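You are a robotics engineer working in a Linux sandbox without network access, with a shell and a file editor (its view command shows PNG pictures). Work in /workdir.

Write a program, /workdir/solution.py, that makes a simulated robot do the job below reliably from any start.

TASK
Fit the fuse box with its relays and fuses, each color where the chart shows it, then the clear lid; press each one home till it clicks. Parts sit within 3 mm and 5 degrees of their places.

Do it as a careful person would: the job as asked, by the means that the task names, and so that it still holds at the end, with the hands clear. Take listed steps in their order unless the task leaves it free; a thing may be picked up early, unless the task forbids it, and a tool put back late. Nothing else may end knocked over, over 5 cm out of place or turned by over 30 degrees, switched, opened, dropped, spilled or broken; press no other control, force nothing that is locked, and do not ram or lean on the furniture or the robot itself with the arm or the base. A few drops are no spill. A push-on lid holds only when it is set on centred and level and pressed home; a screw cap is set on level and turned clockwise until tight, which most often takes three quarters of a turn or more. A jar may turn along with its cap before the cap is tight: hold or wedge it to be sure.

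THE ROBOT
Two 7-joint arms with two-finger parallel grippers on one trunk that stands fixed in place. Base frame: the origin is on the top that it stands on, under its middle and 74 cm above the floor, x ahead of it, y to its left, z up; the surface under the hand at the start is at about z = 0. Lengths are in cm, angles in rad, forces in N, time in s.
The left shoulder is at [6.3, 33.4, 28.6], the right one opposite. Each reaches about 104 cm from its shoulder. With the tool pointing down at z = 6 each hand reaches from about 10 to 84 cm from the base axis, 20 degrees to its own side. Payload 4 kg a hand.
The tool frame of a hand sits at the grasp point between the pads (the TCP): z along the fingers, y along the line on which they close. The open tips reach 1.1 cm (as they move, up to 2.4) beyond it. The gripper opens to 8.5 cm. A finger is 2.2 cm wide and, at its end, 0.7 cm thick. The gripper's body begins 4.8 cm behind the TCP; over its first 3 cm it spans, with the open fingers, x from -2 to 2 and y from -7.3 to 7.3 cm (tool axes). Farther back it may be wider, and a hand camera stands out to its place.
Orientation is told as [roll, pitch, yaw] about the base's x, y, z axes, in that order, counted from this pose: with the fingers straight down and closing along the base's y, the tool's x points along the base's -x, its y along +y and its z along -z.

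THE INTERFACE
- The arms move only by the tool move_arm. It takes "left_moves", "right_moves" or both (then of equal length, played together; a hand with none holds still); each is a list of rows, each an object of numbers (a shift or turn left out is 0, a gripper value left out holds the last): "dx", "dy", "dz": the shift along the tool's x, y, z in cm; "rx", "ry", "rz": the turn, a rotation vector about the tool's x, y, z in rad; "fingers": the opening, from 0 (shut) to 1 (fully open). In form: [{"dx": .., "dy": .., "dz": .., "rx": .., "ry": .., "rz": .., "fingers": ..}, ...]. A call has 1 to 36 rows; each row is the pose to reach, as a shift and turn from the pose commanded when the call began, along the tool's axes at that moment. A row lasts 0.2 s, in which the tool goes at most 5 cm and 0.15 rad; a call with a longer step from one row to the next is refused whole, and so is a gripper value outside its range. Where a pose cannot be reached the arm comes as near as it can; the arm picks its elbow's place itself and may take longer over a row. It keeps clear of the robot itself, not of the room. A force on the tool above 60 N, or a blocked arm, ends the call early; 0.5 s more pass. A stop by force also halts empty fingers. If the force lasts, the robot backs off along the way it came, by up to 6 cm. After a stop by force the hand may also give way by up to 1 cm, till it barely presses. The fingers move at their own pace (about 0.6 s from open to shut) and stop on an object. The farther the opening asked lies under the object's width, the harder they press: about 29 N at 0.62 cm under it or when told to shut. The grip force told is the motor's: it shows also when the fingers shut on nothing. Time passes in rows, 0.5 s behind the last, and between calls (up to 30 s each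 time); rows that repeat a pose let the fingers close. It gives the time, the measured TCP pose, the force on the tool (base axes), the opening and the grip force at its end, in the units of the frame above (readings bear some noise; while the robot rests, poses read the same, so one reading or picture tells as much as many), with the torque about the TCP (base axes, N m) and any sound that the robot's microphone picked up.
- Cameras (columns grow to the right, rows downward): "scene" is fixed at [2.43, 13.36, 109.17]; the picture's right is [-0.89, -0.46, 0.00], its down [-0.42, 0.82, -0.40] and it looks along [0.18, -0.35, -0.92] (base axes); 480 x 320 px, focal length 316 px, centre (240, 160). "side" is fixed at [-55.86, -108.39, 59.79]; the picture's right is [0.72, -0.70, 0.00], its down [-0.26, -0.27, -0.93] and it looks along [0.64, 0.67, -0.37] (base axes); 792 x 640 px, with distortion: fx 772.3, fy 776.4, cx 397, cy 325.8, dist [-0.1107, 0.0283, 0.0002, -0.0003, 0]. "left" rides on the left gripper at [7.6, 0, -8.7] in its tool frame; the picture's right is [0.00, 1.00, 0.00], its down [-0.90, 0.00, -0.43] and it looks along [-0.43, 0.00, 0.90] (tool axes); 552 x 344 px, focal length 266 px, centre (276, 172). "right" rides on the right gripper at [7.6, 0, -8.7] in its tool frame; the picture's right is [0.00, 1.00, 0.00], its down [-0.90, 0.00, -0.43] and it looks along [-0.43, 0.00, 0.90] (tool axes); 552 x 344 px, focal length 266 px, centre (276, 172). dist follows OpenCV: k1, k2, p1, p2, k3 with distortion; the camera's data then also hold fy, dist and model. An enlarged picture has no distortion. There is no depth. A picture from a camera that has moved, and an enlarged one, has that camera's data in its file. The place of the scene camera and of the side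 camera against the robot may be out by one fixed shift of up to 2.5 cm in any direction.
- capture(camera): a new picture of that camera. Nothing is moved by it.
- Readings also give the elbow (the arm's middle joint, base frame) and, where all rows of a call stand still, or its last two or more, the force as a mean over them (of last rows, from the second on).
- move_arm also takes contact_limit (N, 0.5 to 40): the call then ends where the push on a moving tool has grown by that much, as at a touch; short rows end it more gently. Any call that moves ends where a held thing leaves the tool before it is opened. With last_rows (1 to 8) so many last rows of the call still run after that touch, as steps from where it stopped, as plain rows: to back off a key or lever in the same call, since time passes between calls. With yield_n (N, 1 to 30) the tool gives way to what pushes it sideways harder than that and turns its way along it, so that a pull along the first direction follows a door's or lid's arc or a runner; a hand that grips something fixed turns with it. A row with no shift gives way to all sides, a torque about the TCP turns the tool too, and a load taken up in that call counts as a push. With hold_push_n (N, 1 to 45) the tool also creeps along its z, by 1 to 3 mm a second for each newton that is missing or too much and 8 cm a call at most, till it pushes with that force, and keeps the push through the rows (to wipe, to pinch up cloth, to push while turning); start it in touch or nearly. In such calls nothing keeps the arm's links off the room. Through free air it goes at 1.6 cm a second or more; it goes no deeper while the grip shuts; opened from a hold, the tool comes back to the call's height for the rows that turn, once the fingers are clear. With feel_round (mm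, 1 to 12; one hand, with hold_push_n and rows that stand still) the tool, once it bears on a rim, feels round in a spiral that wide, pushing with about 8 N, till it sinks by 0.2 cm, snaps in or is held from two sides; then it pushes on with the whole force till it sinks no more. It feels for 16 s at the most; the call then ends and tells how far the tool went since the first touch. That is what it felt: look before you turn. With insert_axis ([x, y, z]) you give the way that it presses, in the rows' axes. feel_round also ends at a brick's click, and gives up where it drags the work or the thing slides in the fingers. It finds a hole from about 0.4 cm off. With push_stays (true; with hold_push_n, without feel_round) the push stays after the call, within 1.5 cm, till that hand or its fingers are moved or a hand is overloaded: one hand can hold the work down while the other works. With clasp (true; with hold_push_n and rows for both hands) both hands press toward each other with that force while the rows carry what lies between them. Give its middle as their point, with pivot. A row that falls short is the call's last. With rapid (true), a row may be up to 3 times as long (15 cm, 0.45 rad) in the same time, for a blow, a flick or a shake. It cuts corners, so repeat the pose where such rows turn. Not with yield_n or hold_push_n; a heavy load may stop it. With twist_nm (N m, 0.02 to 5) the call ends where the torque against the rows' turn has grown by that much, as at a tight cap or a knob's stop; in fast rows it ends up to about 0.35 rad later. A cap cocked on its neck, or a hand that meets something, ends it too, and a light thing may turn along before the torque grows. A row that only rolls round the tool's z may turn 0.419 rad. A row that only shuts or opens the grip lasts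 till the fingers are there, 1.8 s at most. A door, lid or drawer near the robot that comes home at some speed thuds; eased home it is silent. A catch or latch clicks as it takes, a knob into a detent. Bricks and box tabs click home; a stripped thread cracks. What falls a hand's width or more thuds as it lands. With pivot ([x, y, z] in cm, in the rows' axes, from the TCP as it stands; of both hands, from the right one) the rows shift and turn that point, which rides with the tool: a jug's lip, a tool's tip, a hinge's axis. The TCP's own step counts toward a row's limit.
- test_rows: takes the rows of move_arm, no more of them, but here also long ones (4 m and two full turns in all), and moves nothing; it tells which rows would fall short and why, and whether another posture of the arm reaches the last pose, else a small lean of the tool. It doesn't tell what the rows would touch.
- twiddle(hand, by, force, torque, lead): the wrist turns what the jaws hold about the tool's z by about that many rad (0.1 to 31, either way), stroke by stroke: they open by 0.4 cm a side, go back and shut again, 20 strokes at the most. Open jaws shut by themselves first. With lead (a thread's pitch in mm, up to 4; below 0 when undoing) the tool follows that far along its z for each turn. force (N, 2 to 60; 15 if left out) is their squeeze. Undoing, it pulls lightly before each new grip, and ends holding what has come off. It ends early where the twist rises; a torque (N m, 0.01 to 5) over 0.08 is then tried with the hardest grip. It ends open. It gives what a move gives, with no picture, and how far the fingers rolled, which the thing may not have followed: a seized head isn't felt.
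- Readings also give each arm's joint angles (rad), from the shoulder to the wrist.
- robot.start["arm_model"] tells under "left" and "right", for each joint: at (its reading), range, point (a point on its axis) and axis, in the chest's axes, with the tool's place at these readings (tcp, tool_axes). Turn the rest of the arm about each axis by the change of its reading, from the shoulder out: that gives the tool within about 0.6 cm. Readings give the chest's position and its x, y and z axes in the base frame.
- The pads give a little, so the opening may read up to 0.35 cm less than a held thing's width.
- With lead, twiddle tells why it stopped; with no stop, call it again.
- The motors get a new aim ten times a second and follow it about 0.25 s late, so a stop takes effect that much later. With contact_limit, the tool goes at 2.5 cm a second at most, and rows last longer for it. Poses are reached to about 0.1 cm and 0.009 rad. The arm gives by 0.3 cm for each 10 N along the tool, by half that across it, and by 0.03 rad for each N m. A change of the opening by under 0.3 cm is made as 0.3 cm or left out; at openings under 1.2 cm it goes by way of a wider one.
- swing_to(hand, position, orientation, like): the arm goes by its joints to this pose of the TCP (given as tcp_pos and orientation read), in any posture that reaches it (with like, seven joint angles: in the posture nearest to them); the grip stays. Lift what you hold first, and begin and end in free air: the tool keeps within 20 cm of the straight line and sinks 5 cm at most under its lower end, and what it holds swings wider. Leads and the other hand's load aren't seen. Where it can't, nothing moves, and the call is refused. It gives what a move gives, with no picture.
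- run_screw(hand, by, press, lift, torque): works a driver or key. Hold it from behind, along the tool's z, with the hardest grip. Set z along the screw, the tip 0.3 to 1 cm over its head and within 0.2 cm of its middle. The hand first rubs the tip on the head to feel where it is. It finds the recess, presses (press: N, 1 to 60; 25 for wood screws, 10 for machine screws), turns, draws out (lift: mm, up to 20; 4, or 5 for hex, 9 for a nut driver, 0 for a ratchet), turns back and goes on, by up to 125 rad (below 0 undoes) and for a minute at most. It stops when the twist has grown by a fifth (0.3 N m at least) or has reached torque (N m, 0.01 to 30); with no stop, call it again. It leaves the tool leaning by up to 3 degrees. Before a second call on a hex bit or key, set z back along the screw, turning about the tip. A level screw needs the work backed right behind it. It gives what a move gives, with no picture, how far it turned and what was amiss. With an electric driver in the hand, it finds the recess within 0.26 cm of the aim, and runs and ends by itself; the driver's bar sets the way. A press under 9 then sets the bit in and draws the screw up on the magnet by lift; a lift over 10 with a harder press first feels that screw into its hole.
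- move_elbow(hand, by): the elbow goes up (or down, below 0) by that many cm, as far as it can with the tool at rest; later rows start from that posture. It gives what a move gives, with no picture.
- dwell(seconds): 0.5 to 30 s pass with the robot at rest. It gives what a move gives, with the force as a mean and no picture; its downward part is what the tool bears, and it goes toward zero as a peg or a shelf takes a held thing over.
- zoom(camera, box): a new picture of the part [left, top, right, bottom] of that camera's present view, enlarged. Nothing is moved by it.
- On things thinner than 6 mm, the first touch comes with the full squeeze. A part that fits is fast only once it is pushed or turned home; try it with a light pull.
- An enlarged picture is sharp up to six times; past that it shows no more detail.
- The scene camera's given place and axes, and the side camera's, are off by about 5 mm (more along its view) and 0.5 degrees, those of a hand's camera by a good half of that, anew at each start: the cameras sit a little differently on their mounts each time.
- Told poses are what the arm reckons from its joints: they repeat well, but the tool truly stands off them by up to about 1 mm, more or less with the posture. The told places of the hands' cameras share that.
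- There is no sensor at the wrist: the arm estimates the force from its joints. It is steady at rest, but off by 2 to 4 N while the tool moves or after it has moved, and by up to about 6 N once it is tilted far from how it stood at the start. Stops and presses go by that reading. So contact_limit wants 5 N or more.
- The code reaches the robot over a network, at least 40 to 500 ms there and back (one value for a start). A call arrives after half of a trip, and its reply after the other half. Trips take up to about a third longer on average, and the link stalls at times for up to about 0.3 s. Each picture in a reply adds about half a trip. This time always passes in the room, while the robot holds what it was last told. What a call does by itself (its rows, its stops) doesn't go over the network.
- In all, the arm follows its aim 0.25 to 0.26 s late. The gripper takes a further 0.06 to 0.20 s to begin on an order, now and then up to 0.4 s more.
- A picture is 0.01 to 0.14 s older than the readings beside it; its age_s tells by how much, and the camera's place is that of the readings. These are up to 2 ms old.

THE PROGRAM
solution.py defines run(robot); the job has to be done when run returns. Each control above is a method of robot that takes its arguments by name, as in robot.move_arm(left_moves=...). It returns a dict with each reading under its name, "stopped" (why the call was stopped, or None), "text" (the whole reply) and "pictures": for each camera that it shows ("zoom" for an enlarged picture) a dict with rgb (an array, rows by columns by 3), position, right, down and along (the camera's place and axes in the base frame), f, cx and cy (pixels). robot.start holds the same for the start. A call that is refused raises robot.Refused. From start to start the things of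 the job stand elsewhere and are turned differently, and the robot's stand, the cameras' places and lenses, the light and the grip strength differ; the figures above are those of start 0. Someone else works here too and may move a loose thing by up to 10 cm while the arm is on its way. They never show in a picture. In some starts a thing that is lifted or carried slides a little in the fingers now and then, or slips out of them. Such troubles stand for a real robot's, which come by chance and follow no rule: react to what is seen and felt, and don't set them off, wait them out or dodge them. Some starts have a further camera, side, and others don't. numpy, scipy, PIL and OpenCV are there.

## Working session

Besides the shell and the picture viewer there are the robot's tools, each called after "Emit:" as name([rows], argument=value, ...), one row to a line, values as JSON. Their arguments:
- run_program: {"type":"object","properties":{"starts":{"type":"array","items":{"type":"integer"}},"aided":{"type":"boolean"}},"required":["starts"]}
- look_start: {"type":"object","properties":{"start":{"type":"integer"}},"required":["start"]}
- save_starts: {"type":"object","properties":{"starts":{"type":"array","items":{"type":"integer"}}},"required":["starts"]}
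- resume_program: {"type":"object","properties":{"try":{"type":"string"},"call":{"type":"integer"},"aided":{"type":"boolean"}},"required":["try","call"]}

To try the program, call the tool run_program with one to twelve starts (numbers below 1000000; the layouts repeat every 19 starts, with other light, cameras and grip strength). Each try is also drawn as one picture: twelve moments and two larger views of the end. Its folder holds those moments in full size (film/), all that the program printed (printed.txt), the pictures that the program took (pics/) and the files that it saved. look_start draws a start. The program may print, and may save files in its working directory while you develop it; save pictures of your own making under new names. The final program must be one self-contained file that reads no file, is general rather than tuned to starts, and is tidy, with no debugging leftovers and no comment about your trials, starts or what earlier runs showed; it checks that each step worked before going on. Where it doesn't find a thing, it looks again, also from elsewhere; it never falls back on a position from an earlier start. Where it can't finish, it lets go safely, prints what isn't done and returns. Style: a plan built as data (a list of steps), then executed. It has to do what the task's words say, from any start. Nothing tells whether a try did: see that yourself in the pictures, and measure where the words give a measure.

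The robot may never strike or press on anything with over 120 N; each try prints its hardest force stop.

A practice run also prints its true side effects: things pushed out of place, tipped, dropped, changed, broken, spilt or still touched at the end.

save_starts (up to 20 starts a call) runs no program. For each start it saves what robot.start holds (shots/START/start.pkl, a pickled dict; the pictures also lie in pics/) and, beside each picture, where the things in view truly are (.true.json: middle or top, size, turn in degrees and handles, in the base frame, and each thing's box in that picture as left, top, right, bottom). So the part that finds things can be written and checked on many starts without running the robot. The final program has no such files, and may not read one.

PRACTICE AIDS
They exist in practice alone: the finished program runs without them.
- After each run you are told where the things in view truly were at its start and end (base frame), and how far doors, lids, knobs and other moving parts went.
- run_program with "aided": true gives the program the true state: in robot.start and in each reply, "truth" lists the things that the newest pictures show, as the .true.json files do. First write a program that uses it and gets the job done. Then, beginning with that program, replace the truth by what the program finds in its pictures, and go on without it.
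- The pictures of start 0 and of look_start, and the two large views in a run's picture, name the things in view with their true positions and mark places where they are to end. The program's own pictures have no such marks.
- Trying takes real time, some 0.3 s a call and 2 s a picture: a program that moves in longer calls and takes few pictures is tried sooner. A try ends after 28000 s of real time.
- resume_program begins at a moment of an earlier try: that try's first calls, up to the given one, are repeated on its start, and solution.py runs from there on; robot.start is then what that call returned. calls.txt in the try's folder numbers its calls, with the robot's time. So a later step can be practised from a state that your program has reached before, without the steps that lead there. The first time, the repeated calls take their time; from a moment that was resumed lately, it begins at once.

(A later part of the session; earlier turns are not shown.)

Emit:
run_program(starts=[200,201,202,203,204,205,206,211], aided=true)

```text
start 200: the program ran to its end; ended at 2660 s after 1307 calls; force stops 0; side effects: none; picture: runs/031_start200/film.png
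truly, at the start (base frame, cm): green fuse middle [41.8, -5.1, 0.7], turned 98.0 degrees; pink fuse middle [27.4, 27.6, 0.7], turned -174.0 degrees; red fuse middle [28.0, -12.3, 0.7], turned -9.0 degrees; blue fuse middle [33.2, 9.0, 0.7], turned 149.0 degrees; yellow fuse middle [46.9, -8.1, 0.7], turned -28.0 degrees; blue fuse middle [16.6, 14.5, 0.7], turned -162.0 degrees; pink fuse middle [20.5, -0.2, 0.7], turned -67.0 degrees; yellow fuse middle [39.6, 17.1, 0.7], turned -30.0 degrees; red fuse middle [24.7, 0.4, 0.7], turned -176.0 degrees; green fuse middle [6.4, 12.1, 0.7], turned -91.0 degrees; gray relay middle [72.4, 23.3, 1.2], turned 30.0 degrees; orange relay middle [53.1, 21.9, 1.2], turned 122.0 degrees; white relay middle [46.3, 26.5, 1.2], turned -136.0 degrees; gray relay middle [64.7, 15.3, 1.2], turned -85.0 degrees; clear lid middle [92.1, 4.8, 2.9], turned 30.0 degrees; fuse chart middle [56.9, -28.4, 13.3], turned 176.0 degrees
truly, at the end (base frame, cm): green fuse middle [59.2, 6.2, 4.2], turned 180.0 degrees; pink fuse middle [55.6, 10.6, 4.2], turned -180.0 degrees; red fuse middle [48.4, 10.6, 4.2], turned 180.0 degrees; blue fuse middle [48.4, 6.2, 4.2], turned -180.0 degrees; yellow fuse middle [52.0, 10.6, 4.2], turned 180.0 degrees; blue fuse middle [59.2, 10.6, 4.2], turned 180.0 degrees; pink fuse middle [55.6, 6.2, 4.2], turned -180.0 degrees; yellow fuse middle [44.8, 6.2, 4.2], turned 180.0 degrees; red fuse middle [52.0, 6.2, 4.2], turned 180.0 degrees; green fuse middle [44.8, 10.6, 4.2], turned 180.0 degrees; gray relay middle [44.8, 1.5, 4.8], turned -180.0 degrees; orange relay middle [54.4, 1.5, 4.8], turned 180.0 degrees; white relay middle [49.6, 1.5, 4.8], turned -180.0 degrees; gray relay middle [59.2, 1.5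, 4.8], turned 180.0 degrees; clear lid middle [52.0, 6.0, 6.2], turned 180.0 degrees
All parts and the lid have clicked home.

start 201: the program ran to its end; ended at 2768 s after 1377 calls; force stops 0; side effects: none; picture: runs/031_start201/film.png
truly, at the start (base frame, cm): green fuse middle [27.2, -7.7, 0.7], turned -107.0 degrees; pink fuse middle [14.3, 2.4, 0.7], turned -176.0 degrees; red fuse middle [20.3, 9.7, 0.7], turned -73.0 degrees; blue fuse middle [43.7, -7.9, 0.7], turned -7.0 degrees; yellow fuse middle [35.0, -4.9, 0.7], turned 86.0 degrees; blue fuse middle [50.5, 17.3, 0.7], turned 86.0 degrees; pink fuse middle [31.2, 12.0, 0.7], turned 67.0 degrees; yellow fuse middle [27.7, 26.0, 0.7], turned -15.0 degrees; red fuse middle [9.9, 14.9, 0.7], turned -5.0 degrees; green fuse middle [22.1, 26.1, 0.7], turned -78.0 degrees; gray relay middle [87.3, 27.7, 1.2], turned -18.0 degrees; orange relay middle [56.9, 22.5, 1.2], turned -25.0 degrees; white relay middle [95.7, 6.0, 1.2], turned 72.0 degrees; gray relay middle [73.0, 17.0, 1.2], turned 29.0 degrees; clear lid middle [79.7, 1.0, 2.9], turned 99.0 degrees; fuse chart middle [46.1, -29.0, 13.3], turned 169.0 degrees
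truly, at the end (base frame, cm): green fuse middle [59.2, 6.2, 4.2], turned -180.0 degrees; pink fuse middle [55.6, 10.6, 4.2], turned -179.0 degrees; red fuse middle [52.0, 6.2, 4.2], turned 180.0 degrees; blue fuse middle [59.2, 10.6, 4.2], turned -179.0 degrees; yellow fuse middle [44.8, 6.2, 4.2], turned 180.0 degrees; blue fuse middle [48.4, 6.2, 4.2], turned -179.0 degrees; pink fuse middle [55.6, 6.2, 4.2], turned -180.0 degrees; yellow fuse middle [52.0, 10.6, 4.2], turned 180.0 degrees; red fuse middle [48.4, 10.6, 4.2], turned -180.0 degrees; green fuse middle [44.8, 10.6, 4.2], turned -180.0 degrees; gray relay middle [44.8, 1.5, 4.8], turned -180.0 degrees; orange relay middle [54.4, 1.5, 4.8], turned -180.0 degrees; white relay middle [49.6, 1.5, 4.8], turned 180.0 degrees; gray relay middle [59.2, 1.5, 4.8], turned -180.0 degrees; clear lid middle [52.0, 6.0, 6.2], turned 0.0 degrees
All parts and the lid have clicked home.

start 202: the program ran to its end; ended at 2465 s after 1165 calls; force stops 0; side effects: none; picture: runs/031_start202/film.png
truly, at the start (base frame, cm): green fuse middle [27.0, 2.5, 0.7], turned 175.0 degrees; pink fuse middle [31.7, 3.4, 0.7], turned -108.0 degrees; red fuse middle [27.0, 8.8, 0.7], turned 88.0 degrees; blue fuse middle [51.4, 15.4, 0.7], turned -113.0 degrees; yellow fuse middle [34.2, 14.1, 0.7], turned 12.0 degrees; blue fuse middle [21.8, 3.4, 0.7], turned -135.0 degrees; pink fuse middle [43.2, -4.6, 0.7], turned 138.0 degrees; yellow fuse middle [11.4, 7.8, 0.7], turned -152.0 degrees; red fuse middle [34.7, -1.0, 0.7], turned 176.0 degrees; green fuse middle [36.3, 30.1, 0.7], turned -59.0 degrees; gray relay middle [63.1, -3.8, 1.2], turned -57.0 degrees; orange relay middle [48.1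, 30.3, 1.2], turned 17.0 degrees; white relay middle [72.3, 30.0, 1.2], turned 126.0 degrees; gray relay middle [61.0, 23.5, 1.2], turned 61.0 degrees; clear lid middle [84.8, -2.3, 2.9], turned 19.0 degrees; fuse chart middle [55.7, -25.5, 13.3], turned -177.0 degrees
truly, at the end (base frame, cm): green fuse middle [59.2, 6.2, 4.2], turned -180.0 degrees; pink fuse middle [55.6, 10.6, 4.2], turned -179.0 degrees; red fuse middle [48.4, 10.6, 4.2], turned -180.0 degrees; blue fuse middle [48.4, 6.2, 4.2], turned 180.0 degrees; yellow fuse middle [44.8, 6.2, 4.2], turned -180.0 degrees; blue fuse middle [59.2, 10.6, 4.2], turned -180.0 degrees; pink fuse middle [55.6, 6.2, 4.2], turned -180.0 degrees; yellow fuse middle [52.0, 10.6, 4.2], turned -180.0 degrees; red fuse middle [52.0, 6.2, 4.2], turned -180.0 degrees; green fuse middle [44.8, 10.6, 4.2], turned -179.0 degrees; gray relay middle [59.2, 1.5, 4.8], turned -180.0 degrees; orange relay middle [54.4, 1.5, 4.8], turned 180.0 degrees; white relay middle [49.6, 1.5, 4.8], turned -180.0 degrees; gray relay middle [44.8, 1.5, 4.8], turned -180.0 degrees; clear lid middle [52.0, 6.0, 6.2], turned 180.0 degrees
All parts and the lid have clicked home.

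start 203: the program ran to its end; ended at 3294 s after 1493 calls; force stops 0; side effects: none; picture: runs/031_start203/film.png
truly, at the start (base frame, cm): green fuse middle [46.0, -13.0, 0.7], turned -14.0 degrees; pink fuse middle [40.1, -18.9, 0.7], turned -60.0 degrees; red fuse middle [22.0, -27.9, 0.7], turned 145.0 degrees; blue fuse middle [29.0, -35.1, 0.7], turned -99.0 degrees; yellow fuse middle [29.5, -29.7, 0.7], turned -126.0 degrees; blue fuse middle [33.6, -42.0, 0.7], turned -149.0 degrees; pink fuse middle [4.3, -21.7, 0.7], turned -114.0 degrees; yellow fuse middle [38.7, -52.6, 0.7], turned 176.0 degrees; red fuse middle [10.9, -45.6, 0.7], turned 26.0 degrees; green fuse middle [41.6, -23.2, 0.7], turned 67.0 degrees; gray relay middle [9.4, 21.3, 1.2], turned -62.0 degrees; orange relay middle [39.2, 5.5, 1.2], turned -170.0 degrees; white relay middle [23.1, 35.8, 1.2], turned 140.0 degrees; gray relay middle [18.3, 6.3, 1.2], turned -3.0 degrees; clear lid middle [41.6, 20.4, 2.9], turned -4.0 degrees; fuse chart middle [60.5, -12.3, 13.3], turned -91.0 degrees
truly, at the end (base frame, cm): green fuse middle [28.8, -0.8, 4.2], turned -90.0 degrees; pink fuse middle [28.8, -4.4, 4.2], turned -89.0 degrees; red fuse middle [28.8, -8.0, 4.2], turned -90.0 degrees; blue fuse middle [28.8, -11.6, 4.2], turned -90.0 degrees; yellow fuse middle [28.8, -15.2, 4.2], turned -90.0 degrees; blue fuse middle [24.4, -0.8, 4.2], turned -90.0 degrees; pink fuse middle [24.4, -4.4, 4.2], turned -90.0 degrees; yellow fuse middle [24.4, -8.0, 4.2], turned -90.0 degrees; red fuse middle [24.4, -11.6, 4.2], turned -90.0 degrees; green fuse middle [24.4, -15.2, 4.2], turned -90.0 degrees; gray relay middle [33.5, -15.2, 4.8], turned -90.0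 degrees; orange relay middle [33.5, -5.6, 4.8], turned -90.0 degrees; white relay middle [33.5, -10.4, 4.8], turned -90.0 degrees; gray relay middle [33.5, -0.8, 4.8], turned -90.0 degrees; clear lid middle [29.0, -8.0, 6.2], turned -90.0 degrees
All parts and the lid have clicked home.

start 204: the program ran to its end; ended at 3017 s after 1544 calls; force stops 0; side effects: none; picture: runs/031_start204/film.png
truly, at the start (base frame, cm): green fuse middle [43.8, 29.5, 0.7], turned -31.0 degrees; pink fuse middle [30.1, -8.3, 0.7], turned 153.0 degrees; red fuse middle [33.6, 8.9, 0.7], turned -22.0 degrees; blue fuse middle [20.0, 28.7, 0.7], turned 62.0 degrees; yellow fuse middle [30.7, 18.6, 0.7], turned -110.0 degrees; blue fuse middle [48.1, -5.3, 0.7], turned 104.0 degrees; pink fuse middle [35.5, -9.2, 0.7], turned -25.0 degrees; yellow fuse middle [37.8, -3.5, 0.7], turned 96.0 degrees; red fuse middle [27.8, 1.4, 0.7], turned 95.0 degrees; green fuse middle [38.8, 12.0, 0.7], turned -78.0 degrees; gray relay middle [73.6, 10.9, 1.2], turned 140.0 degrees; orange relay middle [60.6, -7.6, 1.2], turned -166.0 degrees; white relay middle [70.8, -1.5, 1.2], turned 84.0 degrees; gray relay middle [52.3, 16.6, 1.2], turned 162.0 degrees; clear lid middle [90.9, 3.5, 2.9], turned -23.0 degrees; fuse chart middle [44.1, -26.7, 13.3], turned 172.0 degrees
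truly, at the end (base frame, cm): green fuse middle [44.8, 10.6, 4.2], turned 180.0 degrees; pink fuse middle [55.6, 10.6, 4.2], turned -180.0 degrees; red fuse middle [52.0, 6.2, 4.2], turned 180.0 degrees; blue fuse middle [59.2, 10.6, 4.2], turned -179.0 degrees; yellow fuse middle [52.0, 10.6, 4.2], turned -180.0 degrees; blue fuse middle [48.4, 6.2, 4.2], turned 180.0 degrees; pink fuse middle [55.6, 6.2, 4.2], turned -180.0 degrees; yellow fuse middle [44.8, 6.2, 4.2], turned -179.0 degrees; red fuse middle [48.4, 10.6, 4.2], turned 180.0 degrees; green fuse middle [59.2, 6.2, 4.2], turned 180.0 degrees; gray relay middle [44.8, 1.5, 4.8], turned -180.0 degrees; orange relay middle [54.4, 1.5, 4.8], turned -180.0 degrees; white relay middle [49.6, 1.5, 4.8], turned -180.0 degrees; gray relay middle [59.2, 1.5, 4.8], turned 180.0 degrees; clear lid middle [52.0, 6.0, 6.2], turned -180.0 degrees
All parts and the lid have clicked home.

start 205: the program ran to its end; ended at 2497 s after 1233 calls; force stops 0; side effects: none; picture: runs/031_start205/film.png
truly, at the start (base frame, cm): green fuse middle [9.1, -4.1, 0.7], turned 177.0 degrees; pink fuse middle [42.4, 8.3, 0.7], turned 123.0 degrees; red fuse middle [9.5, -18.8, 0.7], turned 19.0 degrees; blue fuse middle [45.8, 2.8, 0.7], turned -178.0 degrees; yellow fuse middle [41.8, 20.1, 0.7], turned 154.0 degrees; blue fuse middle [32.1, -34.4, 0.7], turned -72.0 degrees; pink fuse middle [35.9, -8.7, 0.7], turned -142.0 degrees; yellow fuse middle [37.5, 2.6, 0.7], turned -32.0 degrees; red fuse middle [23.0, -10.7, 0.7], turned -30.0 degrees; green fuse middle [21.7, -3.0, 0.7], turned -153.0 degrees; gray relay middle [15.4, 37.1, 1.2], turned 41.0 degrees; orange relay middle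 [10.8, 13.9, 1.2], turned -66.0 degrees; white relay middle [40.3, 40.7, 1.2], turned -109.0 degrees; gray relay middle [45.3, 27.2, 1.2], turned -118.0 degrees; clear lid middle [39.0, 57.7, 2.9], turned 118.0 degrees; fuse chart middle [63.1, 6.5, 13.3], turned -100.0 degrees
truly, at the end (base frame, cm): green fuse middle [24.4, 9.8, 4.2], turned -90.0 degrees; pink fuse middle [28.8, 20.6, 4.2], turned -90.0 degrees; red fuse middle [24.4, 13.4, 4.2], turned -90.0 degrees; blue fuse middle [28.8, 13.4, 4.2], turned -90.0 degrees; yellow fuse middle [28.8, 9.8, 4.2], turned -90.0 degrees; blue fuse middle [24.4, 24.2, 4.2], turned -90.0 degrees; pink fuse middle [24.4, 20.6, 4.2], turned -89.0 degrees; yellow fuse middle [24.4, 17.0, 4.2], turned -90.0 degrees; red fuse middle [28.8, 17.0, 4.2], turned -90.0 degrees; green fuse middle [28.8, 24.2, 4.2], turned -91.0 degrees; gray relay middle [33.5, 9.8, 4.8], turned -90.0 degrees; orange relay middle [33.5, 19.4, 4.8], turned -90.0 degrees; white relay middle [33.5, 14.6, 4.8], turned -90.0 degrees; gray relay middle [33.5, 24.2, 4.8], turned -90.0 degrees; clear lid middle [29.0, 17.0, 6.2], turned 90.0 degrees
All parts and the lid have clicked home.

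start 206: the program ran to its end; ended at 3482 s after 1676 calls; force stops 0; side effects: none; picture: runs/031_start206/film.png
truly, at the start (base frame, cm): green fuse middle [12.3, -8.4, 0.7], turned 60.0 degrees; pink fuse middle [0.8, -26.5, 0.7], turned 30.0 degrees; red fuse middle [25.7, -52.8, 0.7], turned 123.0 degrees; blue fuse middle [15.6, -31.0, 0.7], turned -5.0 degrees; yellow fuse middle [13.0, -36.6, 0.7], turned -34.0 degrees; blue fuse middle [23.9, -34.9, 0.7], turned -145.0 degrees; pink fuse middle [32.7, -25.1, 0.7], turned 82.0 degrees; yellow fuse middle [36.5, -11.5, 0.7], turned 37.0 degrees; red fuse middle [26.7, -47.4, 0.7], turned -178.0 degrees; green fuse middle [13.5, -21.7, 0.7], turned 12.0 degrees; gray relay middle [18.5, 17.1, 1.2], turned -164.0 degrees; orange relay middle [20.1, 39.5, 1.2], turned -1.0 degrees; white relay middle [3.9, 15.7, 1.2], turned 3.0 degrees; gray relay middle [12.0, -15.7, 1.2], turned -86.0 degrees; clear lid middle [40.4, 24.2, 2.9], turned 149.0 degrees; fuse chart middle [58.5, -12.3, 13.3], turned -104.0 degrees
truly, at the end (base frame, cm): green fuse middle [23.8, -0.8, 4.2], turned -90.0 degrees; pink fuse middle [19.4, -4.4, 4.2], turned -90.0 degrees; red fuse middle [19.4, -11.6, 4.2], turned -90.0 degrees; blue fuse middle [23.8, -11.6, 4.2], turned -90.0 degrees; yellow fuse middle [19.4, -8.0, 4.2], turned -90.0 degrees; blue fuse middle [19.4, -0.8, 4.2], turned -90.0 degrees; pink fuse middle [23.8, -4.4, 4.2], turned -90.0 degrees; yellow fuse middle [23.8, -15.2, 4.2], turned -90.0 degrees; red fuse middle [23.8, -8.0, 4.2], turned -90.0 degrees; green fuse middle [19.4, -15.2, 4.2], turned -90.0 degrees; gray relay middle [18.5, 17.1, 1.2], turned -164.0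 degrees; orange relay middle [28.5, -5.6, 4.8], turned -90.0 degrees; white relay middle [28.5, -10.4, 4.8], turned -90.0 degrees; gray relay middle [28.5, -15.2, 4.8], turned -90.0 degrees; clear lid middle [40.4, 24.2, 2.9], turned 149.0 degrees
Not fitted: gray relay, lid.

start 211: the program ran to its end; ended at 2967 s after 1570 calls; force stops 0; side effects: none; picture: runs/031_start211/film.png
truly, at the start (base frame, cm): green fuse middle [28.4, -20.7, 0.7], turned -114.0 degrees; pink fuse middle [31.7, -2.0, 0.7], turned 110.0 degrees; red fuse middle [1.8, -23.5, 0.7], turned -37.0 degrees; blue fuse middle [21.6, -20.9, 0.7], turned -23.0 degrees; yellow fuse middle [29.8, 27.9, 0.7], turned 55.0 degrees; blue fuse middle [13.3, 0.2, 0.7], turned 152.0 degrees; pink fuse middle [33.1, 11.7, 0.7], turned -83.0 degrees; yellow fuse middle [26.2, -7.1, 0.7], turned 169.0 degrees; red fuse middle [9.3, 5.3, 0.7], turned 157.0 degrees; green fuse middle [5.0, -7.5, 0.7], turned -30.0 degrees; gray relay middle [23.4, 36.1, 1.2], turned -16.0 degrees; orange relay middle [6.7, 50.1, 1.2], turned 42.0 degrees; white relay middle [32.3, 35.5, 1.2], turned -101.0 degrees; gray relay middle [7.0, 11.2, 1.2], turned 166.0 degrees; clear lid middle [40.4, 53.1, 2.9], turned 57.0 degrees; fuse chart middle [51.1, 11.0, 13.3], turned -84.0 degrees
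truly, at the end (base frame, cm): green fuse middle [14.4, 9.8, 4.2], turned -90.0 degrees; pink fuse middle [14.4, 20.6, 4.2], turned -91.0 degrees; red fuse middle [14.4, 13.4, 4.2], turned -90.0 degrees; blue fuse middle [14.4, 24.2, 4.2], turned -89.0 degrees; yellow fuse middle [18.8, 9.8, 4.2], turned -90.0 degrees; blue fuse middle [18.8, 13.4, 4.2], turned -90.0 degrees; pink fuse middle [18.8, 20.6, 4.2], turned -90.0 degrees; yellow fuse middle [14.4, 17.0, 4.2], turned -90.0 degrees; red fuse middle [18.8, 17.0, 4.2], turned -90.0 degrees; green fuse middle [18.8, 24.2, 4.2], turned -90.0 degrees; gray relay middle [23.5, 9.8, 4.8], turned -90.0 degrees; orange relay middle [23.5, 19.4, 4.8], turned -90.0 degrees; white relay middle [23.5, 14.6, 4.8], turned -90.0 degrees; gray relay middle [23.5, 24.2, 4.8], turned -90.0 degrees; clear lid middle [19.0, 17.0, 6.2], turned 90.0 degrees
All parts and the lid have clicked home.
```

```bash
cd /workdir && ./mk && grep -n -E "STEP|PRINT|gray|white|EXC" runs/031_start206/log.txt | cut -c1-260 | head -150
```

```text
1:[0 0s 0r] STEP fold the arms
2:[5 20s 10r] STEP find the box and the chart
3:[6 20s 17r] STEP measure the box with the left hand
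5:[22 60s 47r] STEP measure the box with the right hand
7:[39 96s 74r] STEP read the chart
8:[45 114s 85r] ['gray', 'orange', 'white', 'gray', 'green', 'pink', 'red', 'blue', 'yellow', 'blue', 'pink', 'yellow', 'red', 'green'] [ 58.59 -12.44] -104.20884062411929
9:[45 114s 85r] STEP find the parts
10:[50 121s 91r]   note None new [('pink', 33.1, -25.5, 0.8), ('blue', 16.2, -31.7, 0.8), ('green', 14.1, -22.4, 0.8), ('green', 12.9, -9.1, 0.8), ('yellow', 36.9, -12.0, 0.8), ('gray', 18.7, 16.9, 1.4), ('gray', 12.1, -16.6, 1.4)] gone [] moved []
13:[53 121s 93r]   note None new [('white', 4.3, 14.4, 1.4)] gone [] moved []
19:[73 137s 107r] STEP fit socket 1
20:[76 141s 110r]   measure gray fit=0.64 certain=True | true gray relay d=[-0.07  0.15  0.  ] zz=1.000 xx=1.000 tilt=90
21:[76 141s 111r] MOVE gray relay [ 11.4  -15.59   1.2 ] left -> [42.   -3.    2.33] up cost 9.4 slant 0.72 w 3.0
22:[84 161s 123r]   measure gray fit=0.66 certain=True | true gray relay d=[0.08 0.09 0.  ] zz=1.000 xx=1.000 tilt=90
26:[98 192s 143r] DROP gray relay
27:[98 192s 143r] PRINT fit socket 1: forced drop
28:[101 196s 147r]   note gray new [('gray', 36.7, 5.8, 1.4), ('black', 45.0, 14.5, 5.5)] gone [] moved []
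29:[120 207s 161r]   note gray new [('gray', 30.8, 22.6, 5.4)] gone [] moved []
30:[121 207s 162r]   measure gray fit=0.72 certain=True | true gray relay d=[-0.07  0.08  0.  ] zz=1.000 xx=1.000 tilt=180
32:[123 212s 167r] PRINT fit socket 1: the lid is not where it was
33:[127 216s 171r]   note None new [('black', 45.0, 14.4, 5.5)] gone [('gray', 30.8, 22.6, 5.4)] moved []
35:[145 228s 185r] PRINT fit socket 1: the lid is not where it was
36:[148 232s 190r]   measure gray fit=0.63 certain=True | true gray relay d=[0.01 0.07 0.  ] zz=1.000 xx=1.000 tilt=180
37:[157 244s 205r]   FREE gray fit=0.83 [36.48  6.67  1.28] [ 0.  0. -1.] | true gray relay d=[-0.02  0.07  0.  ] zz=1.000 xx=1.000 tilt=180
38:[157 244s 214r] MOVE gray relay [36.48  6.67  1.28] left -> [ 42.   -15.     1.28] side cost 2.9 slant 0.00 w 2.4
39:[161 264s 223r]   measure gray fit=0.70 certain=True | true gray relay d=[-0.01  0.1   0.  ] zz=1.000 xx=1.000 tilt=180
43:[171 291s 248r] MOVE gray relay [ 42.   -15.     1.28] left -> [39.    6.    1.28] side cost 1.3 slant 0.00 w 2.4
44:[175 299s 252r]   measure gray fit=0.69 certain=True 
49:[185 325s 277r] MOVE gray relay [39.    6.    1.28] left -> [ 39.   -15.     1.28] side cost 1.9 slant 0.00 w 2.4
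50:[189 334s 282r]   measure gray fit=0.72 certain=True | true gray relay d=[0.02 0.14 0.  ] zz=1.000 xx=1.000 tilt=180
54:[199 360s 310r] MOVE gray relay [ 39.   -15.     1.28] left -> [39.    6.    1.28] side cost 1.4 slant 0.00 w 2.4
55:[203 368s 315r]   measure gray fit=0.70 certain=True | true gray relay d=[-0.01  0.05  0.  ] zz=1.000 xx=1.000 tilt=180
59:[213 395s 340r] MOVE gray relay [39.    6.    1.28] left -> [ 39.   -15.     1.28] side cost 1.9 slant 0.00 w 2.4
60:[217 403s 346r]   measure gray fit=0.70 certain=True | true gray relay d=[0.03 0.13 0.  ] zz=1.000 xx=1.000 tilt=180
64:[227 429s 370r] MOVE gray relay [ 39.   -15.     1.28] left -> [39.    6.    1.28] side cost 1.4 slant 0.00 w 2.4
65:[231 436s 375r]   measure gray fit=0.68 certain=True 
69:[241 462s 398r] MOVE gray relay [39.    6.    1.28] left -> [ 39.   -15.     1.28] side cost 1.9 slant 0.00 w 2.4
70:[245 470s 402r]   measure gray fit=0.71 certain=True | true gray relay d=[-0.02  0.04  0.  ] zz=1.000 xx=1.000 tilt=180
74:[255 496s 430r] MOVE gray relay [ 39.   -15.     1.28] left -> [39.    6.    1.28] side cost 1.4 slant 0.00 w 2.4
75:[259 504s 435r]   measure gray fit=0.72 certain=True | true gray relay d=[0.   0.11 0.  ] zz=1.000 xx=1.000 tilt=180
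79:[269 531s 457r] MOVE gray relay [39.    6.    1.28] left -> [ 39.   -15.     1.28] side cost 1.9 slant 0.00 w 2.4
80:[273 539s 463r]   measure gray fit=0.72 certain=True | true gray relay d=[-0.07  0.06  0.  ] zz=1.000 xx=1.000 tilt=180
84:[283 566s 486r] MOVE gray relay [ 39.   -15.     1.28] left -> [39.    6.    1.28] side cost 1.4 slant 0.00 w 2.4
85:[287 574s 491r]   measure gray fit=0.71 certain=True | true gray relay d=[0.08 0.06 0.  ] zz=1.000 xx=1.000 tilt=180
89:[297 600s 514r] MOVE gray relay [39.    6.    1.28] left -> [ 39.   -15.     1.28] side cost 1.9 slant 0.00 w 2.4
90:[301 609s 520r]   measure gray fit=0.70 certain=True | true gray relay d=[-0.06  0.09  0.  ] zz=1.000 xx=1.000 tilt=180
94:[311 635s 542r] MOVE gray relay [ 39.   -15.     1.28] left -> [39.    6.    1.28] side cost 1.4 slant 0.00 w 2.4
95:[315 644s 547r]   measure gray fit=0.70 certain=True | true gray relay d=[0.   0.03 0.  ] zz=1.000 xx=1.000 tilt=180
99:[325 670s 571r] MOVE gray relay [39.    6.    1.28] left -> [ 39.   -15.     1.28] side cost 1.9 slant 0.00 w 2.4
100:[329 678s 576r]   measure gray fit=0.71 certain=True | true gray relay d=[0.03 0.04 0.  ] zz=1.000 xx=1.000 tilt=180
104:[339 705s 600r] MOVE gray relay [ 39.   -15.     1.28] left -> [39.    6.    1.28] side cost 1.4 slant 0.00 w 2.4
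105:[343 713s 605r]   measure gray fit=0.70 certain=True | true gray relay d=[-0.03  0.04  0.  ] zz=1.000 xx=1.000 tilt=180
109:[353 740s 627r] MOVE gray relay [39.    6.    1.28] left -> [ 39.   -15.     1.28] side cost 1.9 slant 0.00 w 2.4
110:[357 747s 631r]   measure gray fit=0.69 certain=True | true gray relay d=[0.05 0.12 0.  ] zz=1.000 xx=1.000 tilt=180
114:[367 774s 653r] MOVE gray relay [ 39.   -15.     1.28] left -> [39.    6.    1.28] side cost 1.4 slant 0.00 w 2.4
115:[371 782s 658r]   measure gray fit=0.70 certain=True | true gray relay d=[0.03 0.13 0.  ] zz=1.000 xx=1.000 tilt=180
119:[381 808s 680r] MOVE gray relay [39.    6.    1.28] left -> [ 39.   -15.     1.28] side cost 1.9 slant 0.00 w 2.4
120:[385 817s 685r]   measure gray fit=0.72 certain=True 
124:[395 844s 707r] MOVE gray relay [ 39.   -15.     1.28] left -> [39.    6.    1.28] side cost 1.4 slant 0.00 w 2.4
125:[398 850s 711r]   measure gray fit=0.70 certain=True 
129:[408 876s 737r] MOVE gray relay [39.    6.    1.28] left -> [ 39.   -15.     1.28] side cost 1.9 slant 0.00 w 2.4
130:[412 884s 742r]   measure gray fit=0.71 certain=True | true gray relay d=[-0.04  0.15  0.  ] zz=1.000 xx=1.000 tilt=180
134:[422 911s 768r] MOVE gray relay [ 39.   -15.     1.28] left -> [39.    6.    1.28] side cost 1.4 slant 0.00 w 2.4
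135:[426 919s 773r]   measure gray fit=0.71 certain=True | true gray relay d=[0.03 0.07 0.  ] zz=1.000 xx=1.000 tilt=180
139:[436 946s 798r] MOVE gray relay [39.    6.    1.28] left -> [ 39.   -15.     1.28] side cost 1.9 slant 0.00 w 2.4
140:[440 954s 803r]   measure gray fit=0.71 certain=True | true gray relay d=[0.02 0.06 0.  ] zz=1.000 xx=1.000 tilt=180
144:[450 980s 829r] MOVE gray relay [ 39.   -15.     1.28] left -> [39.    6.    1.28] side cost 1.4 slant 0.00 w 2.4
145:[454 988s 835r]   measure gray fit=0.70 certain=True | true gray relay d=[-0.04  0.11  0.  ] zz=1.000 xx=1.000 tilt=180
149:[464 1014s 859r] MOVE gray relay [39.    6.    1.28] left -> [ 39.   -15.     1.28] side cost 1.9 slant 0.00 w 2.4
150:[468 1022s 865r]   measure gray fit=0.70 certain=True | true gray relay d=[0.03 0.12 0.  ] zz=1.000 xx=1.000 tilt=180
154:[478 1048s 890r] MOVE gray relay [ 39.   -15.     1.28] left -> [39.    6.    1.28] side cost 1.4 slant 0.00 w 2.4
155:[482 1056s 896r]   measure gray fit=0.71 certain=True 
159:[492 1083s 922r] MOVE gray relay [39.    6.    1.28] left -> [ 39.   -15.     1.28] side cost 1.9 slant 0.00 w 2.4
160:[496 1091s 929r]   measure gray fit=0.71 certain=True | true gray relay d=[-0.04  0.16  0.  ] zz=1.000 xx=1.000 tilt=180
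164:[506 1118s 955r] MOVE gray relay [ 39.   -15.     1.28] left -> [39.    6.    1.28] side cost 1.4 slant 0.00 w 2.4
165:[510 1126s 960r]   measure gray fit=0.71 certain=True | true gray relay d=[-0.01  0.09  0.  ] zz=1.000 xx=1.000 tilt=180
169:[520 1152s 984r] MOVE gray relay [39.    6.    1.28] left -> [ 39.   -15.     1.28] side cost 1.9 slant 0.00 w 2.4
170:[524 1160s 990r]   measure gray fit=0.72 certain=True | true gray relay d=[0.03 0.11 0.  ] zz=1.000 xx=1.000 tilt=180
174:[534 1187s 1014r] MOVE gray relay [ 39.   -15.     1.28] left -> [39.    6.    1.28] side cost 1.4 slant 0.00 w 2.4
175:[538 1195s 1020r]   measure gray fit=0.71 certain=True | true gray relay d=[0.01 0.06 0.  ] zz=1.000 xx=1.000 tilt=180
179:[548 1221s 1045r] MOVE gray relay [39.    6.    1.28] left -> [ 39.   -15.     1.28] side cost 1.9 slant 0.00 w 2.4
180:[552 1230s 1051r]   measure gray fit=0.71 certain=True 
184:[562 1256s 1076r] MOVE gray relay [ 39.   -15.     1.28] left -> [39.    6.    1.28] side cost 1.4 slant 0.00 w 2.4
185:[566 1264s 1082r]   measure gray fit=0.70 certain=True | true gray relay d=[-0.01  0.12  0.  ] zz=1.000 xx=1.000 tilt=180
189:[576 1290s 1108r] MOVE gray relay [39.    6.    1.28] left -> [ 39.   -15.     1.28] side cost 1.9 slant 0.00 w 2.4
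190:[580 1298s 1114r]   measure gray fit=0.71 certain=True | true gray relay d=[-0.04  0.04  0.  ] zz=1.000 xx=1.000 tilt=180
194:[590 1324s 1145r] MOVE gray relay [ 39.   -15.     1.28] left -> [39.    6.    1.28] side cost 1.4 slant 0.00 w 2.4
195:[594 1333s 1150r]   measure gray fit=0.70 certain=True | true gray relay d=[-0.02  0.1   0.  ] zz=1.000 xx=1.000 tilt=180
199:[604 1359s 1172r] MOVE gray relay [39.    6.    1.28] left -> [ 39.   -15.     1.28] side cost 1.9 slant 0.00 w 2.4
200:[608 1367s 1177r]   measure gray fit=0.70 certain=True | true gray relay d=[0.06 0.06 0.  ] zz=1.000 xx=1.000 tilt=180
204:[618 1394s 1199r] MOVE gray relay [ 39.   -15.     1.28] left -> [39.    6.    1.28] side cost 1.4 slant 0.00 w 2.4
205:[622 1401s 1204r]   measure gray fit=0.69 certain=True | true gray relay d=[0.07 0.07 0.  ] zz=1.000 xx=1.000 tilt=180
209:[632 1427s 1228r] MOVE gray relay [39.    6.    1.28] left -> [ 39.   -15.     1.28] side cost 1.9 slant 0.00 w 2.4
210:[636 1436s 1233r]   measure gray fit=0.71 certain=True | true gray relay d=[-0.07  0.14  0.  ] zz=1.000 xx=1.000 tilt=180
214:[646 1462s 1260r] MOVE gray relay [ 39.   -15.     1.28] left -> [39.    6.    1.28] side cost 1.4 slant 0.00 w 2.4
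215:[650 1471s 1265r]   measure gray fit=0.69 certain=True | true gray relay d=[0.06 0.13 0.  ] zz=1.000 xx=1.000 tilt=180
219:[660 1497s 1289r] MOVE gray relay [39.    6.    1.28] left -> [ 39.   -15.     1.28] side cost 1.9 slant 0.00 w 2.4
220:[664 1506s 1295r]   measure gray fit=0.71 certain=True 
224:[674 1532s 1316r] MOVE gray relay [ 39.   -15.     1.28] left -> [39.    6.    1.28] side cost 1.4 slant 0.00 w 2.4
225:[678 1539s 1321r]   measure gray fit=0.71 certain=True 
229:[688 1566s 1343r] MOVE gray relay [39.    6.    1.28] left -> [ 39.   -15.     1.28] side cost 1.9 slant 0.00 w 2.4
230:[691 1573s 1348r]   measure gray fit=0.71 certain=True | true gray relay d=[-0.03  0.08  0.  ] zz=1.000 xx=1.000 tilt=180
234:[701 1600s 1365r] PRINT fit socket 1: the moves lead nowhere
236:[722 1607s 1381r] PRINT fit socket 1: the moves lead nowhere
237:[722 1607s 1381r] PRINT fit socket 1: the moves lead nowhere
238:[741 1607s 1393r] PRINT fit socket 1: the moves lead nowhere
239:[741 1607s 1393r] PRINT fit socket 1: the moves lead nowhere
240:[741 1607s 1393r] STEP fit socket 2
258:[779 1719s 1469r] STEP fit socket 3
259:[782 1728s 1475r]   measure white fit=0.61 certain=True 
260:[782 1728s 1476r] MOVE white relay [ 3.84 15.4   1.2 ] right -> [27.  12.   1.2] side cost 4.3 slant 0.00 w 3.0
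261:[786 1736s 1482r]   measure white fit=0.60 certain=True 
265:[796 1755s 1495r] DROP white relay
266:[796 1755s 1495r] PRINT fit socket 3: forced drop
267:[800 1762s 1501r]   note white new [('white', 27.2, 11.2, 1.4)] gone [] moved []
268:[820 1773s 1517r]   measure white fit=0.52 certain=True 
269:[829 1785s 1534r]   FREE white fit=0.65 [26.89 11.98  1.2 ] [0. 1. 0.] 
270:[829 1785s 1535r] MOVE white relay [26.89 11.98  1.2 ] right -> [18.    9.    2.33] up cost 7.4 slant 0.72 w 3.0
272:[835 1802s 1548r]   measure white fit=0.65 certain=True 
276:[846 1836s 1574r] MOVE white relay [18.    9.    2.33] right -> [ 28.44 -10.26   5.3 ] up cost 1.3 slant 0.00 w 3.0
277:[850 1842s 1579r]   measure white fit=0.80 certain=True 
286:[863 1877s 1612r] STEP fit socket 4
287:[863 1877s 1614r] MOVE gray relay [ 39.   -15.     1.28] left -> [45.   3.   1.2] side cost 4.8 slant 0.90 w 3.0
288:[868 1889s 1625r]   measure gray fit=0.71 certain=True 
292:[879 1921s 1653r] MOVE gray relay [45.   3.   1.2] left -> [45.    3.    2.33] up cost 3.5 slant 0.78 w 3.0
293:[884 1930s 1661r]   measure gray fit=0.72 certain=True | true gray relay d=[-0.07 -0.04  0.  ] zz=1.000 xx=1.000 tilt=90
297:[895 1962s 1685r] MOVE gray relay [45.    3.    2.33] left -> [ 28.43 -15.06   5.3 ] up cost 2.1 slant 0.00 w 3.0
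298:[899 1971s 1692r]   measure gray fit=0.83 certain=True | true gray relay d=[0.01 0.12 0.  ] zz=1.000 xx=1.000 tilt=0
299:[899 1971s 1692r]   READ forward | true gray relay d=[0.01 0.12 0.  ] zz=1.000 xx=1.000 tilt=0
302:[906 1994s 1711r]   box [-0.03 -0.  ] -0.04  | true gray relay d=[-0.08  0.09  0.02] zz=1.000 xx=1.000 tilt=0
306:[912 2012s 1724r] STEP fit socket 5
328:[962 2125s 1818r] STEP fit socket 6
336:[979 2155s 1840r] PRINT fit socket 6: forced drop
354:[1034 2250s 1923r] STEP fit socket 7
371:[1069 2336s 1991r] STEP fit socket 8
394:[1120 2461s 2083r] STEP fit socket 9
418:[1169 2576s 2170r] STEP fit socket 10
426:[1191 2640s 2205r] PRINT fit socket 10: forced drop
441:[1232 2690s 2248r] STEP fit socket 11
449:[1255 2756s 2295r] PRINT fit socket 11: forced drop
472:[1327 2897s 2395r] STEP fit socket 12
473:[1329 2901s 2398r]   note None new [('white', 9.8, -61.8, 1.4)] gone [] moved []
477:[1334 2912s 2407r] PRINT fit socket 12: the yellow fuse is not to be made out
483:[1357 2966s 2444r] PRINT fit socket 12: the yellow fuse is not to be made out
494:[1408 3048s 2506r] PRINT fit socket 12: forced drop
496:[1431 3066s 2523r]   note yellow new [] gone [('white', 9.9, -61.8, 1.4)] moved []
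521:[1482 3196s 2601r] STEP fit socket 13
539:[1520 3290s 2652r] STEP fit socket 14
560:[1573 3430s 2735r] STEP check the fitted parts
561:[1576 3433s 2738r] STEP fit what is left
562:[1576 3433s 2738r] PRINT fit what is left: the moves lead nowhere
```

View /workdir/runs/031_start206/film.png

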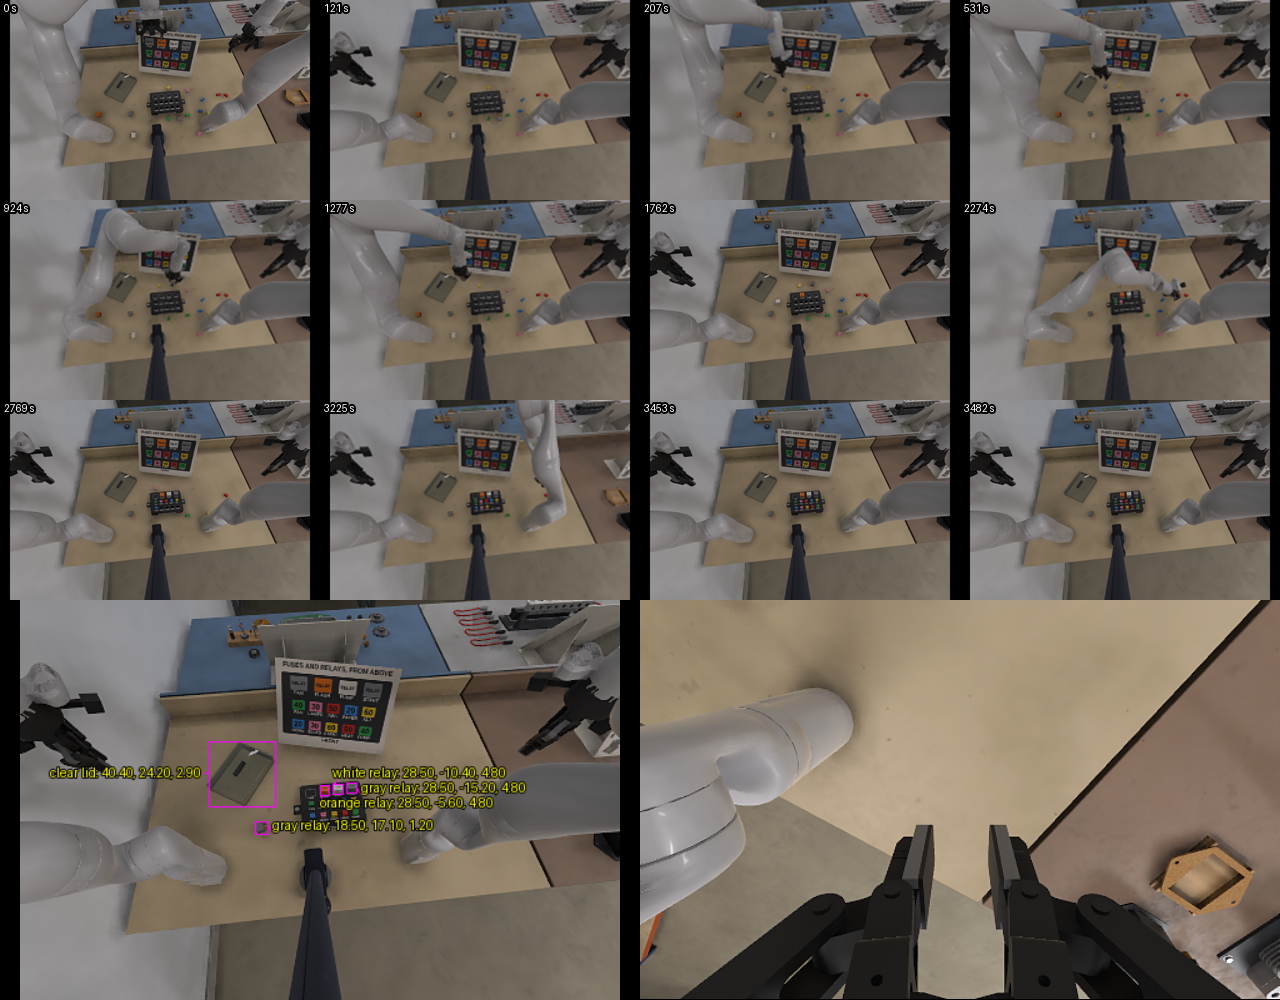

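```bash
cd /workdir && sed -n 26,45p runs/031_start206/log.txt | cut -c1-250; sed -n 234,260p runs/031_start206/log.txt | cut -c1-250; ls runs/031_start206/state*; cat t60.py; grep -h -c "READ" runs/031*/log.txt; grep -h -o "READ [a-zA-Z]*" runs/031*/log.txt | sort | uniq -c; grep -h "READ" runs/031*/log.txt | grep -E "forward.*xx=-|backward.*xx=[01]|UNREAD" | cut -c1-200; for d in runs/031*; do echo $d $(grep -c AGAIN $d/log.txt) snaps $(grep -c "heard snap" $d/log.txt) drops $(grep -c DROP $d/log.txt); done; grep -h "PRINT" runs/031*/log.txt | sed 's/.*PRINT [^:]*: //' | cut -c1-90 | sort | uniq -c | sort -rn
```

```text
[98 192s 143r] DROP gray relay
[98 192s 143r] PRINT fit socket 1: forced drop
[101 196s 147r]   note gray new [('gray', 36.7, 5.8, 1.4), ('black', 45.0, 14.5, 5.5)] gone [] moved []
[120 207s 161r]   note gray new [('gray', 30.8, 22.6, 5.4)] gone [] moved []
[121 207s 162r]   measure gray fit=0.72 certain=True | true gray relay d=[-0.07  0.08  0.  ] zz=1.000 xx=1.000 tilt=180
[123 212s 167r]   note None new [] gone [('black', 45.0, 14.4, 5.5)] moved []
[123 212s 167r] PRINT fit socket 1: the lid is not where it was
[127 216s 171r]   note None new [('black', 45.0, 14.4, 5.5)] gone [('gray', 30.8, 22.6, 5.4)] moved []
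[145 228s 185r]   note None new [] gone [('black', 45.0, 14.5, 5.5)] moved []
[145 228s 185r] PRINT fit socket 1: the lid is not where it was
[148 232s 190r]   measure gray fit=0.63 certain=True | true gray relay d=[0.01 0.07 0.  ] zz=1.000 xx=1.000 tilt=180
[157 244s 205r]   FREE gray fit=0.83 [36.48  6.67  1.28] [ 0.  0. -1.] | true gray relay d=[-0.02  0.07  0.  ] zz=1.000 xx=1.000 tilt=180
[157 244s 214r] MOVE gray relay [36.48  6.67  1.28] left -> [ 42.   -15.     1.28] side cost 2.9 slant 0.00 w 2.4
[161 264s 223r]   measure gray fit=0.70 certain=True | true gray relay d=[-0.01  0.1   0.  ] zz=1.000 xx=1.000 tilt=180
[163 272s 226r]   lower 8 h=-0.00 calls=1
[164 273s 227r]   grip 2.39
[169 288s 238r]   lower 5 h=0.42 calls=1
[171 291s 248r] MOVE gray relay [ 42.   -15.     1.28] left -> [39.    6.    1.28] side cost 1.3 slant 0.00 w 2.4
[175 299s 252r]   measure gray fit=0.69 certain=True 
[177 306s 255r]   lower 8 h=0.03 calls=1
[701 1600s 1365r] PRINT fit socket 1: the moves lead nowhere
[706 1607s 1371r]   note None new [('black', 45.0, 14.4, 5.5)] gone [] moved []
[722 1607s 1381r] PRINT fit socket 1: the moves lead nowhere
[722 1607s 1381r] PRINT fit socket 1: the moves lead nowhere
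[741 1607s 1393r] PRINT fit socket 1: the moves lead nowhere
[741 1607s 1393r] PRINT fit socket 1: the moves lead nowhere
[741 1607s 1393r] STEP fit socket 2
[744 1626s 1397r]   measure orange fit=0.62 certain=True 
[744 1626s 1398r] MOVE orange relay [20.05 39.01  1.2 ] right -> [12.   12.    2.33] up cost 6.2 slant 0.78 w 3.0
[750 1642s 1406r]   measure orange fit=0.81 certain=True 
[752 1649s 1409r]   lower 8 h=0.02 calls=1
[753 1650s 1410r]   grip 3.0
[754 1652s 1413r]   refused swing_to swing_to was refused: it found no way there; nothing moved
[760 1674s 1431r]   lower 5 h=0.39 calls=1
[762 1678s 1433r] MOVE orange relay [12.   12.    2.33] right -> [28.45 -5.46  5.3 ] up cost 1.3 slant 0.00 w 3.0
[766 1684s 1439r]   measure orange fit=0.79 certain=True 
[766 1684s 1439r]   READ forward 
[768 1691s 1444r]   lower 8 h=0.01 calls=1
[769 1693s 1446r]   grip 3.0
[773 1699s 1452r]   box [-0.02  0.  ] 0.01  
[775 1708s 1458r]   lower 6 h=0.85 calls=1
[776 1713s 1464r]   heard snap
[776 1713s 1464r]   push/feel 24 went [0.01 0.05 0.83] z 7.14 w 3.0 True [-0.5, 0.4, 1.0] : it sank and bears again, or i
[777 1716s 1467r]   push/feel 22 went [0. 0. 0.] z 7.14 w 3.0 True [-0.5, 0.3, 0.5] ): the force on the tool change
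[779 1719s 1469r] STEP fit socket 3
[782 1728s 1475r]   measure white fit=0.61 certain=True 
[782 1728s 1476r] MOVE white relay [ 3.84 15.4   1.2 ] right -> [27.  12.   1.2] side cost 4.3 slant 0.00 w 3.0
runs/031_start206/state0000.pkl
runs/031_start206/state0005.pkl
runs/031_start206/state0006.pkl
runs/031_start206/state0022.pkl
runs/031_start206/state0039.pkl
runs/031_start206/state0045.pkl
runs/031_start206/state0073.pkl
runs/031_start206/state0741.pkl
runs/031_start206/state0779.pkl
runs/031_start206/state0863.pkl
runs/031_start206/state0912.pkl
runs/031_start206/state0962.pkl
runs/031_start206/state1034.pkl
runs/031_start206/state1069.pkl
runs/031_start206/state1120.pkl
runs/031_start206/state1169.pkl
runs/031_start206/state1232.pkl
runs/031_start206/state1327.pkl
runs/031_start206/state1482.pkl
runs/031_start206/state1520.pkl
runs/031_start206/state1573.pkl
runs/031_start206/state1576.pkl
runs/031_start206/state1673.pkl
from ld import *
D='runs/027_start111'
calls=[(int(l.split()[0]),float(l.split()[1]),l.split()[-1]) for l in open(D+'/calls.txt') if l.split()[-1] in('zoom','capture')]
ps=sorted([f for f in glob.glob(D+'/pics/*.json') if not f.endswith('true.json') and int(f.split('/')[-1].split('_')[0])>0],key=lambda f:int(f.split('/')[-1].split('_')[0]))
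ims=[]
for (n,t,k),f in zip(calls,ps):
    if 815<t<960 and len(ims)<16:
        im=cv2.imread(f[:-5]+'.png')[:,:,::-1].copy(); cv2.putText(im,f'{n} {t:.0f}',(5,25),0,.8,(255,0,0),2); ims.append(im)
show(ims,4,sc=.62)
15
24
15
18
19
15
15
17
     15 READ backward
    123 READ forward
runs/031_start200 14 snaps 15 drops 1
runs/031_start201 14 snaps 15 drops 4
runs/031_start202 14 snaps 15 drops 2
runs/031_start203 14 snaps 15 drops 3
runs/031_start204 14 snaps 15 drops 4
runs/031_start205 14 snaps 15 drops 4
runs/031_start206 0 snaps 13 drops 6
runs/031_start211 14 snaps 15 drops 5
     29 forced drop
     17 the moves lead nowhere
      6 the lid is not where it was
      4 the right hand did not get there: stopped (right hand): the held thing left the tool; the 
      4 the left hand did not get there: stopped (left hand): the held thing left the tool; the co
      3 the lid is not to be made out
      2 the yellow fuse is not to be made out
      2 the orange relay is not as it was
      2 the left hand did not get there: stopped in row 4 (left hand): the held thing left the too
      1 the white relay met something above its socket
      1 the white relay is not where it was
      1 the white relay did not go into its socket
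      1 the right hand did not get there: stopped in row 5 (right hand): the held thing left the t
      1 the right hand did not get there: stopped in row 4 (right hand): the held thing left the t
      1 the right hand did not get there: stopped in row 14 (right hand): the held thing left the 
      1 the right hand did not get there: stopped in row 13 (right hand): the held thing left the 
      1 the print on the box is not to be made out
      1 the left hand did not get there: stopped in row 6 (left hand): the held thing left the too
      1 the left hand did not get there: stopped in row 12 (left hand): the held thing left the to
      1 the fingers met something above the lid
      1 the fingers did not close on the white relay
      1 the blue fuse is not as it was
      1 gray relay, lid.
      1 [1564 2967s 2581r] PRINT All parts and the lid have clicked home.
      1 [1542 3017s 2426r] PRINT All parts and the lid have clicked home.
      1 [1489 3294s 2516r] PRINT All parts and the lid have clicked home.
      1 [1372 2768s 2263r] PRINT All parts and the lid have clicked home.
      1 [1306 2660s 2113r] PRINT All parts and the lid have clicked home.
      1 [1233 2497s 1999r] PRINT All parts and the lid have clicked home.
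      1 [1165 2465s 1922r] PRINT All parts and the lid have clicked home.
```

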